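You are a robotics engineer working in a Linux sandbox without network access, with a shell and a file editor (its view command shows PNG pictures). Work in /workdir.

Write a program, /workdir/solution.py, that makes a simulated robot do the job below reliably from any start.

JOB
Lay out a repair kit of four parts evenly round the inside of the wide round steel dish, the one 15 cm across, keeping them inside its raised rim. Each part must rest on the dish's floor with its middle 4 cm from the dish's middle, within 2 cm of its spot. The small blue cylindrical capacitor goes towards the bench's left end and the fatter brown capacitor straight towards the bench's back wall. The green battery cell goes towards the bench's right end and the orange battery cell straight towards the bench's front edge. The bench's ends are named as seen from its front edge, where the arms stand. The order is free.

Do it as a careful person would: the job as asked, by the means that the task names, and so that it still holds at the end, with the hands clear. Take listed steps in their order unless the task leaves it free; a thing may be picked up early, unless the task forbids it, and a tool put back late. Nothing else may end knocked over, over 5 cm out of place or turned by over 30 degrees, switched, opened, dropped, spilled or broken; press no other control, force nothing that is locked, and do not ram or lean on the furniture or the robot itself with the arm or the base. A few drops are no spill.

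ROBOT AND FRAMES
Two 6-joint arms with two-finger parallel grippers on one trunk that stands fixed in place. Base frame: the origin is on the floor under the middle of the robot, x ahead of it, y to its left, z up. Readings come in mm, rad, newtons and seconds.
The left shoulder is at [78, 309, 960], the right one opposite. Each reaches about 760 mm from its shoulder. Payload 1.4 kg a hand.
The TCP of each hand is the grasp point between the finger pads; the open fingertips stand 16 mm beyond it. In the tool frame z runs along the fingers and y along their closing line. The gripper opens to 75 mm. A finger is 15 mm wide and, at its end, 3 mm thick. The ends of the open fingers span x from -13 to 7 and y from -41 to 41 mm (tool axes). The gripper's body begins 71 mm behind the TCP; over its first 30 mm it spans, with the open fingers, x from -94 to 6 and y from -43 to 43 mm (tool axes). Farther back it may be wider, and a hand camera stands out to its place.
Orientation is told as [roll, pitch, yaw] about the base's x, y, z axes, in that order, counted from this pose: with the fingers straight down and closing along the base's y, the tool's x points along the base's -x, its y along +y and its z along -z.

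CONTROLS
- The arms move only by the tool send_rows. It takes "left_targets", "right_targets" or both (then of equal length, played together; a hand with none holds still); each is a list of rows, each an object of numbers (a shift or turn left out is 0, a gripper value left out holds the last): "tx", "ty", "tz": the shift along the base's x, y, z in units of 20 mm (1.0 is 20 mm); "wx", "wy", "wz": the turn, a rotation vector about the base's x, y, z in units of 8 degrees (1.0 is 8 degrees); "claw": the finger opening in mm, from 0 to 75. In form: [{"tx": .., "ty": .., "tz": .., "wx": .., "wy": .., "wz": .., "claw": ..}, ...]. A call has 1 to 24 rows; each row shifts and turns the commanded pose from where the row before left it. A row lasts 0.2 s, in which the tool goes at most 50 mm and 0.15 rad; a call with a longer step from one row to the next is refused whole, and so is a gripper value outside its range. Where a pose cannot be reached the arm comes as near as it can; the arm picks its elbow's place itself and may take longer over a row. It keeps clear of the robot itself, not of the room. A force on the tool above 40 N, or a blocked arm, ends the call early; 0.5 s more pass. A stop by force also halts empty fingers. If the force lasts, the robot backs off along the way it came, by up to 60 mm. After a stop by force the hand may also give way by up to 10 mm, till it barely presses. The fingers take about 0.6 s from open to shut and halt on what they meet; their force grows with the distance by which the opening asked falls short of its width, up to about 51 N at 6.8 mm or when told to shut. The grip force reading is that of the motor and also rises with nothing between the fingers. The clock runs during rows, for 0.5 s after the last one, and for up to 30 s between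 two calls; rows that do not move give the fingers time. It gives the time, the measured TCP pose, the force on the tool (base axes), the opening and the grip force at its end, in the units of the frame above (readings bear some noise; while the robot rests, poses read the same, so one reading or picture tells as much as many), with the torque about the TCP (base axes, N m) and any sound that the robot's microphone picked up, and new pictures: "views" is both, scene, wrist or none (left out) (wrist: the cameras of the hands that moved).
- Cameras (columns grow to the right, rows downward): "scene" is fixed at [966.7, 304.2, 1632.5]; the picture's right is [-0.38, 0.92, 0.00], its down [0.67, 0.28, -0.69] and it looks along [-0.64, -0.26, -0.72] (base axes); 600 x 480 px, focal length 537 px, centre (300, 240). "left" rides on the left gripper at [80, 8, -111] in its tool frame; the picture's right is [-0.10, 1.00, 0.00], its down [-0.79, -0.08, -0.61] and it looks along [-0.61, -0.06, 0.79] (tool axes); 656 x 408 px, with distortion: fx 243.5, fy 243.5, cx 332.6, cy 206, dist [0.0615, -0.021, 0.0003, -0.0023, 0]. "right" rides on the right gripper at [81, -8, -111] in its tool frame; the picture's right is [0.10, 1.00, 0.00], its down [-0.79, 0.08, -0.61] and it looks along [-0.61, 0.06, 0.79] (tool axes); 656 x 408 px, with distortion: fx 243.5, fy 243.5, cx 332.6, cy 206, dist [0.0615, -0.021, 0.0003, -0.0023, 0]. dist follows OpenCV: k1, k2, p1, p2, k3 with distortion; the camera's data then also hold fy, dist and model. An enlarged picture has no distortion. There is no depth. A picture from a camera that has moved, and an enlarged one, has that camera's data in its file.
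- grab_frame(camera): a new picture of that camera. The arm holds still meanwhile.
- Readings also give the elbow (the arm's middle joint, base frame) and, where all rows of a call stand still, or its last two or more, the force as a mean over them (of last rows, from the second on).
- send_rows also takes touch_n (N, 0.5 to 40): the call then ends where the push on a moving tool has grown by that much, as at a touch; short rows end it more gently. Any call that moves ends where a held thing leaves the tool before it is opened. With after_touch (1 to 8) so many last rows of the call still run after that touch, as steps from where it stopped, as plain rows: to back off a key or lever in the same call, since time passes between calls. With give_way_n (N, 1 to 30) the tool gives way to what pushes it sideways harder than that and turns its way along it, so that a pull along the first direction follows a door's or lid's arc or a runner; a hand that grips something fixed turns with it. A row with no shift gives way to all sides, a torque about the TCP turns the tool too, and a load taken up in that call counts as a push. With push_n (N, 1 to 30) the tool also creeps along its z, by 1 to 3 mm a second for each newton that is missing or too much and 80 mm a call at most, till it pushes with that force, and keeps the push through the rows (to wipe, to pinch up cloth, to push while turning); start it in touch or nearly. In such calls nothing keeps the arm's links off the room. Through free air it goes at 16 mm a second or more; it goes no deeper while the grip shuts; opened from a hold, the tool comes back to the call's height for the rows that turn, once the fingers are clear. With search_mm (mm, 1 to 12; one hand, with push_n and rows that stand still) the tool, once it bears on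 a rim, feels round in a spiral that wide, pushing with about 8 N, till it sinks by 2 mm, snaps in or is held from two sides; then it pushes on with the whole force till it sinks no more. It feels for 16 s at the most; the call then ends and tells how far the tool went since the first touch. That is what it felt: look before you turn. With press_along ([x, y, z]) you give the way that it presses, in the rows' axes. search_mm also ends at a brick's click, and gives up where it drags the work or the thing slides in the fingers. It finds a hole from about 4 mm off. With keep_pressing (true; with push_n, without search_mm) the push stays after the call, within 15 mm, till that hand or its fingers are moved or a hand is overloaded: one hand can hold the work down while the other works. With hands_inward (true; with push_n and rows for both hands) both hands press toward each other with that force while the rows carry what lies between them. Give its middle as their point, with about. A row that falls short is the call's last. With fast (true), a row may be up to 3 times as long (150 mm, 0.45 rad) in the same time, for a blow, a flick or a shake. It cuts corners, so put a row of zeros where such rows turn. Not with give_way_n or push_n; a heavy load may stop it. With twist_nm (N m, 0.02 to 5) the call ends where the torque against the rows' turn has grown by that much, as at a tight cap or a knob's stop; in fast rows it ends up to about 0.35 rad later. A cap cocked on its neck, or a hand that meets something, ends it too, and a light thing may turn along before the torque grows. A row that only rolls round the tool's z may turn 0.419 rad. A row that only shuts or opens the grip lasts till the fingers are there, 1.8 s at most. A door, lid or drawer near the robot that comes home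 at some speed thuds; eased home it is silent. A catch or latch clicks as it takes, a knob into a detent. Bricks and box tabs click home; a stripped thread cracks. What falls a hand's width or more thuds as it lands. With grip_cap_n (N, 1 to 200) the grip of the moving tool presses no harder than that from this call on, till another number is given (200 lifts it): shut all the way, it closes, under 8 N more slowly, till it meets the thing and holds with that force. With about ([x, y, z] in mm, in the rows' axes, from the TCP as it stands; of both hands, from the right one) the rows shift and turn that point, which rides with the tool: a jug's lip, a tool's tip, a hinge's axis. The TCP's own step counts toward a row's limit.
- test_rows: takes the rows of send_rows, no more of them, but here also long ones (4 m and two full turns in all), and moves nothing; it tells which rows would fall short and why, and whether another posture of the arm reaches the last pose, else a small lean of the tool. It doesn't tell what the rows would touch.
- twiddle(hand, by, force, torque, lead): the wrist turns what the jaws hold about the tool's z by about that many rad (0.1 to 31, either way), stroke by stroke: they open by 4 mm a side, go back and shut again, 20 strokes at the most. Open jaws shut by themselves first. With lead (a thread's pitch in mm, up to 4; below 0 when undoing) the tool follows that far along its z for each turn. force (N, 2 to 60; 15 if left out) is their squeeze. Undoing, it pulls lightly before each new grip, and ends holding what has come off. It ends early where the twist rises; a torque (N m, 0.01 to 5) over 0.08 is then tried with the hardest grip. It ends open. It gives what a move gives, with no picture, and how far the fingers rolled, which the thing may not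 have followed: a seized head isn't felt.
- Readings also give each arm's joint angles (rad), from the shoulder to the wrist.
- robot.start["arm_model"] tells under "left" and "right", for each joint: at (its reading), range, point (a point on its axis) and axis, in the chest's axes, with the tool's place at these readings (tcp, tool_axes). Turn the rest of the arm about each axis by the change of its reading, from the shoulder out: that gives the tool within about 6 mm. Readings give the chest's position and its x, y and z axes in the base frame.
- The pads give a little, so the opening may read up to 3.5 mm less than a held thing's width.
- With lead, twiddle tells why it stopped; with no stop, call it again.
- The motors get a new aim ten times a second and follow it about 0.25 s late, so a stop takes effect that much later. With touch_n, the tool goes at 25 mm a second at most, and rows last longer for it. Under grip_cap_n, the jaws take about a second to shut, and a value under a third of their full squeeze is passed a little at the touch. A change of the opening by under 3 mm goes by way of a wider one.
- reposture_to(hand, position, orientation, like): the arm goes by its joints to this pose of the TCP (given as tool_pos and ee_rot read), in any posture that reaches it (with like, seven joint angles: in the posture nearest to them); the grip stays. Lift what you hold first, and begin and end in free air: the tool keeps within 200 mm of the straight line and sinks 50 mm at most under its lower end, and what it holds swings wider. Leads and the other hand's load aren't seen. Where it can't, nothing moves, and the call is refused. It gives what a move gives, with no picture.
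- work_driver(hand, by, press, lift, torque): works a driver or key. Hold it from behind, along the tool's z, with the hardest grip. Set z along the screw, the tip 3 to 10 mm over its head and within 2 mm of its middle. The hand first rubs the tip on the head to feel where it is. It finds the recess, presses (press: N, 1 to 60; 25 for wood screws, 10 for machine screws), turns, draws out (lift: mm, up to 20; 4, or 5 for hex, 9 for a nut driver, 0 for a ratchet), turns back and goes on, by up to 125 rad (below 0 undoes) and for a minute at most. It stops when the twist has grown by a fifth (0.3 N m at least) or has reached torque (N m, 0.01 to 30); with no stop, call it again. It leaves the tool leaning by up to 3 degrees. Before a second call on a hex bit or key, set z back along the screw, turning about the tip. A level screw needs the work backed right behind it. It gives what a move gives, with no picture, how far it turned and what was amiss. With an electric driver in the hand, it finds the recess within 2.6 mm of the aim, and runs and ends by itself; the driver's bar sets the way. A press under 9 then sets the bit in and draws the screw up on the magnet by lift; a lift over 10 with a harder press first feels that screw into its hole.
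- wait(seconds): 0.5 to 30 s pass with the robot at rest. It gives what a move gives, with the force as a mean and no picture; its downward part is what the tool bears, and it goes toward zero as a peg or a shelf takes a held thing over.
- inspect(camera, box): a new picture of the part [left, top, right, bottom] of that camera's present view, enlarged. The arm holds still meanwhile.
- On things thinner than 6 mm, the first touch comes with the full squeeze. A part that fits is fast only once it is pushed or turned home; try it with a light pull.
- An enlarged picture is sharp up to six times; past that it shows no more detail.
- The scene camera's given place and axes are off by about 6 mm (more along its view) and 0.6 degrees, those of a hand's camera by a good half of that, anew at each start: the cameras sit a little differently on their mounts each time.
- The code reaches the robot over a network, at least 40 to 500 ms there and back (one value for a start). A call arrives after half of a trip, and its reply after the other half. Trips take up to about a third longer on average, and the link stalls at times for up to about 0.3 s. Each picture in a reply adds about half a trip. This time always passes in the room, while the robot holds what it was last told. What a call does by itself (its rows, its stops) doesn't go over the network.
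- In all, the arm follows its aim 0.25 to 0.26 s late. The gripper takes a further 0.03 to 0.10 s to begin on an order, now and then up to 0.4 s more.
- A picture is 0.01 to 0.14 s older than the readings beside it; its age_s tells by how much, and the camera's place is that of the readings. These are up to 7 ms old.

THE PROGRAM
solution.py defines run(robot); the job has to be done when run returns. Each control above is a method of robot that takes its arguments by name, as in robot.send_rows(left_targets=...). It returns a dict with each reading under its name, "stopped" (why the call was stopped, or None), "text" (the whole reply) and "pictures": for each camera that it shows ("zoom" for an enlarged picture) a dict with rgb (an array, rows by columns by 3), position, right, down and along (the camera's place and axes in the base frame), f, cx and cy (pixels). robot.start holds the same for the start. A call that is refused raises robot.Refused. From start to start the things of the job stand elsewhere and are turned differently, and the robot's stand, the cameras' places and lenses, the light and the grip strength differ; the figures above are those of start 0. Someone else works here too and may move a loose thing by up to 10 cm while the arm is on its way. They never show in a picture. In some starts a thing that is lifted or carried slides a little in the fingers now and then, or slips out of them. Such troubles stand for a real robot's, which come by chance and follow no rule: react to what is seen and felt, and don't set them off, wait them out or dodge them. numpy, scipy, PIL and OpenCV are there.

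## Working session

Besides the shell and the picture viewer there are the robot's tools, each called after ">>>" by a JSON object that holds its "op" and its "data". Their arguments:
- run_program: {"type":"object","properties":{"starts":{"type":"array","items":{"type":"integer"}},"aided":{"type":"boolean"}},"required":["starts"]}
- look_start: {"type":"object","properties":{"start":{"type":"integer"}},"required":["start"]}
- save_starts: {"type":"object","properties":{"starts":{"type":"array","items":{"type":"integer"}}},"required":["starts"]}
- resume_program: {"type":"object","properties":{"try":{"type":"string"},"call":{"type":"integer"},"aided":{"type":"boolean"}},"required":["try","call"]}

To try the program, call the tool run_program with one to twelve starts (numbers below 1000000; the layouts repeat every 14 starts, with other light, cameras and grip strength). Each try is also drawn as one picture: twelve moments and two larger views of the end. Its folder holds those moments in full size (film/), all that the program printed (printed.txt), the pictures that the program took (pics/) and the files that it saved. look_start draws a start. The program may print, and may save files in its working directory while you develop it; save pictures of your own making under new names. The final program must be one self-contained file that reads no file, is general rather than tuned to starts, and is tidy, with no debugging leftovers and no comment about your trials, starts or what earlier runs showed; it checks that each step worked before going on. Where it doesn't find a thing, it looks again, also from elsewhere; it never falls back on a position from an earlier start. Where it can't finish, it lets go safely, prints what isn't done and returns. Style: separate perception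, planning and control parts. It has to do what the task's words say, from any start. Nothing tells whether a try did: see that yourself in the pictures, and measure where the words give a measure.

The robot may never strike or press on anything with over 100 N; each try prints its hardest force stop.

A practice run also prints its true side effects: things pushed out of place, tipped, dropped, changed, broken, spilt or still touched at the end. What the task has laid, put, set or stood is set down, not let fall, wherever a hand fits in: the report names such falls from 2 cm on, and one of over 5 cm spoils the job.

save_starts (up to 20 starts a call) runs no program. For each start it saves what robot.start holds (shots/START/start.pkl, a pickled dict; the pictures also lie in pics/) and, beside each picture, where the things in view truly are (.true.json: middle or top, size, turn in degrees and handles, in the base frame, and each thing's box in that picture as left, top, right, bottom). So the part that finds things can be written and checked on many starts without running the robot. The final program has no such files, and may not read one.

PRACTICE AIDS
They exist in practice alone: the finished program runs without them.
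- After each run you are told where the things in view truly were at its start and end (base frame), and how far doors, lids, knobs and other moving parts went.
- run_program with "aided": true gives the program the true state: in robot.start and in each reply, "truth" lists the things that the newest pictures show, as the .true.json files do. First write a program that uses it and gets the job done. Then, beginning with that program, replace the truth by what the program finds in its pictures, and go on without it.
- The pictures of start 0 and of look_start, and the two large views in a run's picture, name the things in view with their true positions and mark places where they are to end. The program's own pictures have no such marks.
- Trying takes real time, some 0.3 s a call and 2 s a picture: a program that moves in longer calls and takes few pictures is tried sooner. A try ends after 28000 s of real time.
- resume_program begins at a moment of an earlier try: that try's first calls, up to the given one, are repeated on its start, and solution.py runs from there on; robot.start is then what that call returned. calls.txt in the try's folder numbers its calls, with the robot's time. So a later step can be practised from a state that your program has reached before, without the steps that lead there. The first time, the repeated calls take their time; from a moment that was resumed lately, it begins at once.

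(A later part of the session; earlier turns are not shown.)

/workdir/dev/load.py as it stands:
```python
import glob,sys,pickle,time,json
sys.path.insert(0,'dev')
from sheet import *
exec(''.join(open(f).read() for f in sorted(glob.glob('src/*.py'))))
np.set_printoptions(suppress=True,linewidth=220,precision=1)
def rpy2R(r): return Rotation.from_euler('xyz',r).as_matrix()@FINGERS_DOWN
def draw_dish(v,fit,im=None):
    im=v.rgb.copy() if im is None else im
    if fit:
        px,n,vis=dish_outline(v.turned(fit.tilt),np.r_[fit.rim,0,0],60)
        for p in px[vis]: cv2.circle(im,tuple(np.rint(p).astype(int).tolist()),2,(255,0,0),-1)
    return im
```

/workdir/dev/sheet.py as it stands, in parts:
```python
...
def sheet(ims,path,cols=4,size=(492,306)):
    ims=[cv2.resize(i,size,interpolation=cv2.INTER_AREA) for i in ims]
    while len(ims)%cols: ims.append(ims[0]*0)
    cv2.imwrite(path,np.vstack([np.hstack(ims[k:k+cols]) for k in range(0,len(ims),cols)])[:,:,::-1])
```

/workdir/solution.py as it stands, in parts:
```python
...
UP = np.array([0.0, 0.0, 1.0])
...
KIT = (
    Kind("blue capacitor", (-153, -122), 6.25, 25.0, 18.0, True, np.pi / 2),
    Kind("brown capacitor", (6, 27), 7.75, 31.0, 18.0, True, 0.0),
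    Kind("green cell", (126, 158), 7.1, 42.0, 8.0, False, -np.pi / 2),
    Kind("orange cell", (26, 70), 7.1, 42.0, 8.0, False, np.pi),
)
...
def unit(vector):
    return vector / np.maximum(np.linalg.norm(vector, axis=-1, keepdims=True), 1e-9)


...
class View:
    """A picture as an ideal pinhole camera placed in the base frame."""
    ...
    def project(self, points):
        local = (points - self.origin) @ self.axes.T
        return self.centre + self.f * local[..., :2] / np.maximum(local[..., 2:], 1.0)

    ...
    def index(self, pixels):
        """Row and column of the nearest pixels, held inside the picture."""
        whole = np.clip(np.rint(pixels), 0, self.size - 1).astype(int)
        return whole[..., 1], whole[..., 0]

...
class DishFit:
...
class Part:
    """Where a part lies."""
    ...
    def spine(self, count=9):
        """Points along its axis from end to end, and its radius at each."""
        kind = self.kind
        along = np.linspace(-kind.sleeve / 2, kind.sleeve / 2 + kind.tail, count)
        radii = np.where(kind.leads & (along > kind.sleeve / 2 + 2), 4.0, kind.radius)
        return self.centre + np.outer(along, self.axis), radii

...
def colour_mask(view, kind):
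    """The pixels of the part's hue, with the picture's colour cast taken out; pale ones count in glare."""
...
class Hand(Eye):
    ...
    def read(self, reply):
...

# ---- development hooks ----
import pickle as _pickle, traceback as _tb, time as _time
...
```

```bash
cd /workdir; sed -n 150,260p runs/007_start1/notes.txt | cut -c1-150; cat dev/an7.py | head -40; cat dev/sheet.py
```

```text
208 t328 lower  | right [461.  -70.6 912.2] [-90.  -0.  28.] o13.7
220 t343 touch_down -2.40 | right [465.2 -69.9 885.3] [-90.   1.  29.] o13.7
222 t345 release  | right [464.  -70.3 882. ] [-90.   1.  28.] o22.5
224 t349 rise  | right [460.6 -72.  942. ] [-90.  -0.  28.] o22.5
226 t356 travel  | right [ 222.4 -435.9 1020.5] [141.  -0.  10.] o22.5
227 t356 find_dish <dish [496.7 -75.7 885.1] tilt[ 0. -0. -0.] s0.93> 
228 t356 find_dish <dish [496.9 -85.8 879.5] tilt[-0. -0. -0.] s0.91> 
229 t356 recognise_part  
230 t356 recognise_part <bro [ 538.6 -106.7  854.9] ax[-0.28, 0.96, 0.0] e0.38 1> 
231 t356 recognise_part <gre [ 491.5 -135.2  853. ] ax[-0.99, 0.13, 0.0] e0.34 1> 
232 t356 recognise_part <ora [456.3 -91.1 851.5] ax[-0.14, -0.99, 0.0] e1.16 1> 
232 t356 survey  blu inf bro 15 gre 13 ora 9
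233 t367 travel  | right [ 524.5 -102.7  947. ] [106. -15.  31.] o22.5
235 t367 recognise_part <bro [528.3 -98.  861.8] ax[-0.4, 0.91, 0.0] e0.17 1> 
235 t367 approach <pose [523.9 -92.8 873.9] [114.  -9.  32.] o30 c1.2> 
236 t370 lower  | right [522.9 -92.2 901.2] [114. -10.  33.] o22.5
237 t370 recognise_part <bro [536.3 -98.  861.8] ax[-0.41, 0.91, 0.0] e0.38 1> 
238 t372 lower  | right [525.8 -92.2 895.4] [115.  -9.  32.] o22.5
239 t372 recognise_part <bro [ 542.2 -105.1  858.1] ax[-0.45, 0.9, 0.0] e0.33 1> 
240 t374 lower  | right [ 535.5 -102.7  890.9] [116.  -8.  32.] o22.5
241 t374 recognise_part <bro [ 548.7 -113.9  850.7] ax[0.46, -0.89, -0.0] e0.64 0> 
242 t376 lower  | right [ 535.2 -104.4  886.3] [118.  -8.  31.] o22.3
243 t376 recognise_part <bro [ 550.  -110.8  852.7] ax[0.52, -0.86, -0.0] e0.45 0> 
244 t378 lower  | right [ 536.1 -106.4  885.7] [122.  -8.  31.] o22.2
245 t378 recognise_part <bro [ 548.7 -108.3  855.7] ax[-0.45, 0.89, 0.0] e0.57 1> 
247 t382 rise  | right [ 537.4 -117.2  935.8] [121.  -9.  31.] o22.7
248 t387 travel  | right [ 222.8 -437.8 1027.4] [140.   0.  10.] o22.7
249 t387 find_dish <dish [498.3 -75.5 885.4] tilt[ 0. -0. -0.] s0.91> 
250 t387 find_dish <dish [498.5 -86.2 879.4] tilt[-0. -0. -0.] s0.94> 
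251 t387 recognise_part  
252 t387 recognise_part <bro [ 540.8 -107.9  855.4] ax[-0.13, 0.99, 0.0] e0.32 1> 
253 t387 recognise_part <gre [ 491.8 -138.4  851.8] ax[-0.98, 0.18, 0.0] e0.44 1> 
254 t387 recognise_part <ora [523.2 -88.9 857.6] ax[-0.18, -0.98, 0.0] e0.11 1> 
254 t387 survey  blu inf bro 16 gre 16 ora 64
256 t400 travel  | right [505.8 -91.6 950. ] [-101.   18.   26.] o21.7
258 t400 recognise_part <ora [534.9 -65.8 858. ] ax[-0.04, -1.0, 0.0] e0.40 1> 
258 t400 approach <pose [533.9 -74.5 869.2] [-92.   3.  26.] o29 c15.7> 
259 t404 lower  | right [531.8 -70.1 895.6] [-92.   3.  27.] o21.7
260 t404 recognise_part <ora [533.  -69.1 864. ] ax[-0.06, -1.0, 0.0] e0.20 1> 
261 t406 lower  | right [531.6 -75.7 893. ] [-93.   3.  26.] o21.7
262 t406 recognise_part  
263 t408 rise  | right [527.7 -77.8 933.1] [-93.   2.  26.] o21.7
265 t416 travel  | right [ 223.5 -436.9 1016.1] [141.  -0.  10.] o21.7
266 t416 find_dish <dish [498.3 -75.4 885.6] tilt[ 0. -0. -0.] s0.91> 
267 t416 find_dish <dish [498.5 -86.2 879.5] tilt[-0. -0. -0.] s0.94> 
268 t416 recognise_part  
269 t416 recognise_part <bro [ 540.8 -108.   855.5] ax[-0.13, 0.99, 0.0] e0.32 1> 
270 t416 recognise_part  
271 t416 recognise_part <gre [ 491.8 -138.8  851.6] ax[-0.98, 0.18, 0.0] e0.46 1> 
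272 t416 recognise_part <ora [523.2 -89.  857.5] ax[-0.18, -0.98, 0.0] e0.11 1> 
272 t416 survey  blu inf bro 16 gre 16 ora 64
274 t430 travel  | right [505.4 -89.5 949.5] [-101.   18.   20.] o21.7
276 t430 recognise_part <ora [533.4 -68.5 858.3] ax[-0.04, -1.0, 0.0] e0.33 1> 
276 t430 approach <pose [533.1 -75.3 868.6] [-92.   0.  20.] o29 c26.2> 
277 t434 lower  | right [533.7 -69.6 894.7] [-92.   0.  20.] o21.7
278 t434 recognise_part <ora [531.4 -71.6 863.6] ax[-0.06, -1.0, 0.0] e0.13 1> 
279 t436 lower  | right [529.9 -77.  884.5] [-93.  -1.  20.] o21.7
280 t436 recognise_part <ora [528.1 -72.3 865.6] ax[-0.0, -1.0, 0.0] e0.88 1> 
284 t441 touch_down 6.26 | right [528.7 -78.7 882.2] [-93.  -1.  20.] o21.5
285 t444 grip  | right [530.3 -78.7 886.9] [-93.  -1.  20.] o14.8
286 t446 rise  | right [529.2 -78.9 910.4] [-93.  -0.  20.] o14.8
287 t446 recognise_held_part <ora [7.1 0.  8.4] ax[0.95, -0.0, -0.32] e1.00 1> 
289 t449 rise  | right [516.8 -84.5 929. ] [-93.  -1.  20.] o14.5
290 t451 travel  | right [468.5 -73.  924.7] [-100.   -1.   18.] o14.4
291 t451 find_dish <dish [505.5 -72.  890.1] tilt[ 0.5 -0.9 -0. ] s0.86> 
292 t451 recognise_held_part <ora [ 1.9  0.  15.5] ax[0.97, -0.0, -0.22] e0.46 1> 
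293 t454 travel  | right [465.  -70.8 934.3] [-100.   -0.   14.] o13.6
294 t454 find_dish <dish [505.6 -71.4 889.6] tilt[ 0.7 -0.8 -0. ] s0.81> 
295 t454 recognise_held_part <ora [ 1.7  0.  16.7] ax[0.98, -0.0, -0.2] e0.26 1> 
296 t458 lower  | right [463.1 -68.4 906.6] [-100.    3.   11.] o13.6
306 t471 touch_down -3.57 | right [465.  -67.  881.8] [-100.    4.   11.] o13.6
308 t474 release  | right [469.2 -67.7 882.6] [-100.    5.   11.] o22.3
310 t477 rise  | right [458.6 -69.1 944.8] [-100.    4.   10.] o22.5
312 t484 travel  | right [ 223.2 -435.9 1019.3] [141.   0.  10.] o22.5
313 t484 find_dish <dish [498.4 -75.7 885.1] tilt[-0. -0. -0.] s0.93> 
314 t484 find_dish <dish [498.5 -85.9 879.6] tilt[-0. -0. -0.] s0.89> 
315 t484 recognise_part  
316 t484 recognise_part <bro [542.1 -80.8 852.7] ax[-0.51, 0.86, 0.0] e1.24 1> 
317 t484 recognise_part <gre [ 490.6 -144.2  852.3] ax[-0.99, 0.16, 0.0] e0.38 1> 
318 t484 recognise_part <ora [460.7 -85.1 856.6] ax[-0.32, -0.95, 0.0] e0.28 1> 
318 t484 survey  blu inf bro 11 gre 21 ora 3
318 t484 Traceback (most recent call last):
  File "solution.py", line 1136, in run
    try: _run(_Rec(robot))
         ~~~~^^^^^^^^^^^^^
  File "solution.py", line 1091, in run
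    Job(robot).run()
    ~~~~~~~~~~~~~~^^
  File "solution.py", line 962, in run
    hand, part = self.choose(waiting)
                 ~~~~~~~~~~~^^^^^^^^^
  File "solution.py", line 996, in choose
    return min(options, key=lambda option: option[0])[1:]
           ~~~^^^^^^^^^^^^^^^^^^^^^^^^^^^^^^^^^^^^^^^
ValueError: min() iterable argument is empty

exec(open('dev/load.py').read())
def kind_of(T,t):
    if t['name']=='capacitor': return KIT[0] if t['size'][1]<13 else KIT[1]
    if t['name']=='battery cell':
        return KIT[2] if t['centre'][0]==min(x['centre'][0] for x in T if x['name']=='battery cell') else KIT[3]
def draw_part(v,p,im):
    h=cv2.convexHull(np.rint(sleeve_outline(v,p.kind,p.centre,p.axis)).astype('i4')); cv2.polylines(im,[h],True,(255,255,0),1)
    a=np.rint(v.project(p.spine(2)[0])).astype(int).tolist(); cv2.line(im,a[0],a[1],(255,0,255),1); return im
if __name__=='__main__':
  ims=[]
  for s in (0,4,6,9,10):
    L=pickle.load(open(f'runs/005_start{s}/log.pkl','rb'))
    T=L[0][1]['truth']
    for side,nm in(('left','capacitor'),('right','battery cell')):
        r=[r for t,r in L if t==side+' tips'][1]
        p=np.array(r[side+'_tool_pos']) if side+'_tool_pos' in r else None
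        if p is None: print(r.keys())
        Z=[(r,L[i-1][1]) for i,(t,r) in enumerate(L) if t==side+' zoom']; P=[t for t in T if t['name']==nm]
        o=[]
        for i,(r,r0) in enumerate(Z):
            t=P[i//2]; k=kind_of(T,t); v=View(pic(r)); c=np.array(t['centre'])
            F=find_parts(v,k,c,60,850,12)
            if not F: o.append('none'); ims.append(v.rgb); continue
            f=F[0]; m=f.centre+f.axis*k.tail/2
            o.append('%s %s yaw %.0f e%.2f %d'%(k.name[:3],m-c,np.degrees(np.arctan2(f.axis[1],f.axis[0])),f.error,f.tail_sure))
            ims.append(draw_part(v,f,v.rgb.copy()))
        print(s,side,' | '.join(o))
        break_=0
  sheet([i[:,150:500] for i in ims[16:24]+ims[24:26]+ims[29:31]],'dev/a.png',cols=6,size=(320,373))
import pickle,cv2,numpy as np,sys,glob
def pic(r):
    P=r['pictures']; return P.get('zoom') or P.get('scene') or list(P.values())[0]
def sheet(ims,path,cols=4,size=(492,306)):
    ims=[cv2.resize(i,size,interpolation=cv2.INTER_AREA) for i in ims]
    while len(ims)%cols: ims.append(ims[0]*0)
    cv2.imwrite(path,np.vstack([np.hstack(ims[k:k+cols]) for k in range(0,len(ims),cols)])[:,:,::-1])
```

```bash
cd /workdir; python dev/lg.py pics 007_start1 234 235 241 257 258 262 291 203 316
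```

```text
(no output)
```

View /workdir/dev/a.png

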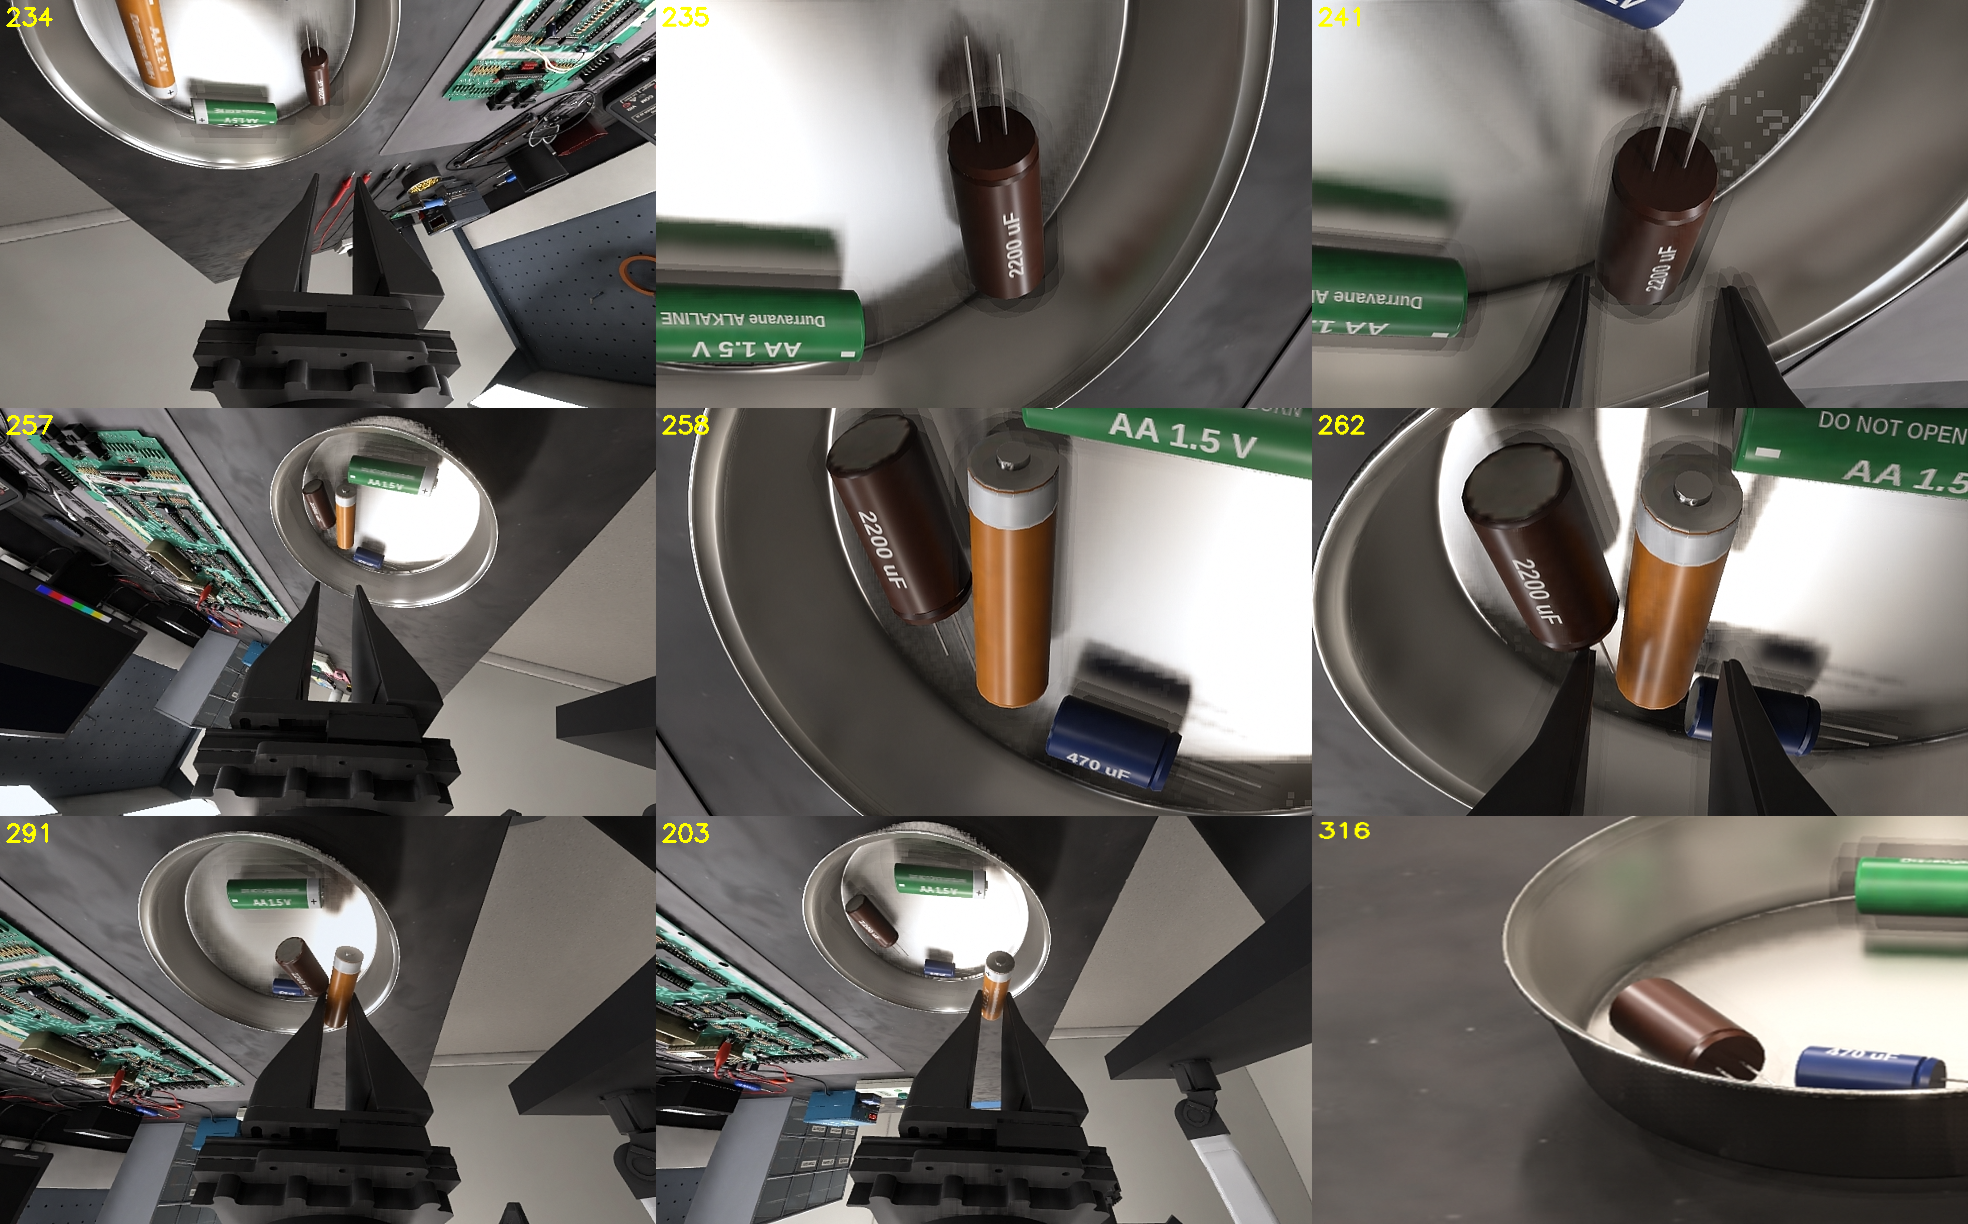

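```bash
cd /workdir; cat > dev/replay.py <<'E'
"""Replays a run's own solution.py on its logged replies and dumps the views given to the perception functions."""
import sys,pickle,glob,cv2,numpy as np,types,os
def unpack(r):
    r=dict(r); r['pictures']={k:{**p,'rgb':cv2.imdecode(p['rgb'],1)} for k,p in r['pictures'].items()}; return r
def replay(folder,names):
    s,L=pickle.load(open(folder+'/log.pkl','rb'))
    src=open(folder+'/solution.py').read().split('# ---- development hooks')[0]
    m=types.ModuleType('sol'); sys.modules['sol']=m; exec(src,m.__dict__)
    class R:
        start=unpack(s); i=0
        class Refused(Exception): pass
        def __getattr__(self,n):
            def f(**kw):
                nm,k,r=L[R.i]; assert nm==n,(nm,n,R.i); R.i+=1; return unpack(r)
            return f
    out=[]
    def plain(x):
        if isinstance(x,m.View): d=dict(x.__dict__); d['rgb']=cv2.imencode('.png',d['rgb'])[1]; d['hidden']=cv2.imencode('.png',d['hidden'])[1]; return ('View',d)
        if isinstance(x,m.Kind): return ('Kind',m.KIT.index(x))
        if isinstance(x,m.Part): return ('Part',m.KIT.index(x.kind),x.centre,x.axis,x.tail_sure)
        if isinstance(x,m.DishFit): return ('DishFit',x.rim,x.tilt,x.support)
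        return x
    for n in names:
        def mk(n,f):
            def g(*a):
                r=f(*a); nm,kw,rep=L[R.i-1]
                out.append(dict(run=os.path.basename(folder),call=R.i,name=n,camera=kw.get('camera'),args=[plain(x) for x in a],result=plain(r),truth=rep.get('truth'))); return r
            return g
        if hasattr(m,n): setattr(m,n,mk(n,getattr(m,n)))
    try: m.run(R())
    except Exception as e: print('ended',repr(e)[:100])
    return out
if __name__=='__main__':
    os.makedirs('data',exist_ok=True)
    for f in sys.argv[1:]:
        o=replay(f.rstrip('/'),('recognise_part','recognise_held_part','find_dish')); pickle.dump(o,open('data/'+os.path.basename(f.rstrip('/'))+'.pkl','wb')); print(f,len(o))
E
(python dev/replay.py runs/007_start0 runs/007_start2 &  python dev/replay.py runs/007_start1; wait) 2>&1 | tail
cat > dev/data.py <<'E'
exec(open('dev/load.py').read())
def revive(x):
    if isinstance(x,tuple) and x and isinstance(x[0],str):
        if x[0]=='View':
            v=View.__new__(View); v.__dict__.update(x[1]); v.rgb=cv2.imdecode(v.rgb,1); v.hidden=cv2.imdecode(v.hidden,0); return v
        if x[0]=='Kind': return KIT[x[1]]
        if x[0]=='Part': return Part(KIT[x[1]],x[2],x[3],tail_sure=x[4])
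        if x[0]=='DishFit': return DishFit(*x[1:])
    return x
def dataset(pattern,name=None,test=lambda d:True):
    for f in sorted(glob.glob('data/'+pattern+'*.pkl')):
        for d in pickle.load(open(f,'rb')):
            if (name is None or d['name']==name) and test(d):
                yield {**d,'args':[revive(a) for a in d['args']],'result':revive(d['result'])}
def draw_part(v,p,im,col=(255,255,0)):
    a=np.linspace(0,2*np.pi,40); s=unit(np.cross(p.axis,UP)); u=np.cross(s,p.axis)
    ring=p.kind.radius*(np.outer(np.cos(a),s)+np.outer(np.sin(a),u))
    E=[v.project(p.centre+e*p.axis*p.kind.sleeve/2+ring) for e in(-1,1)]
    cv2.polylines(im,[cv2.convexHull(np.rint(np.vstack(E)).astype('i4'))],True,col,1)
    a=np.rint(v.project(p.spine(2)[0])).astype(int).tolist(); cv2.line(im,a[0],a[1],(255,0,255),1); return im
E
cat > dev/an13.py <<'E'
exec(open('dev/data.py').read())
ims=[]
for run,calls in (('007_start1',(235,237,239,241,262,316)),('007_start0',(152,154,156))):
  for d in dataset(run,'recognise_part',lambda d:d['call'] in calls):
    v,k=d['args'][:2]; im=v.rgb.copy(); m=colour_mask(v,k)>0; im[m]=im[m]*0.6+np.array([0,100,100])
    if d['result']: draw_part(v,d['result'],im)
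    cv2.putText(im,str(d['call']),(5,25),0,0.8,(255,255,0),2); ims.append(im)
sheet(ims,'dev/a.png',cols=3,size=(656,408))
E
python dev/an13.py
```

```text
Trying again: the hand doesn't come to rest over the brown capacitor
Trying again: the orange cell isn't under the fingers any more
ended ValueError('min() iterable argument is empty')
runs/007_start1 116
Trying again: the hand doesn't come to rest over the brown capacitor
All four parts lie on their spots.
runs/007_start0 67
Trying again: the hand doesn't come to rest over the orange cell
All four parts lie on their spots.
runs/007_start2 79
```

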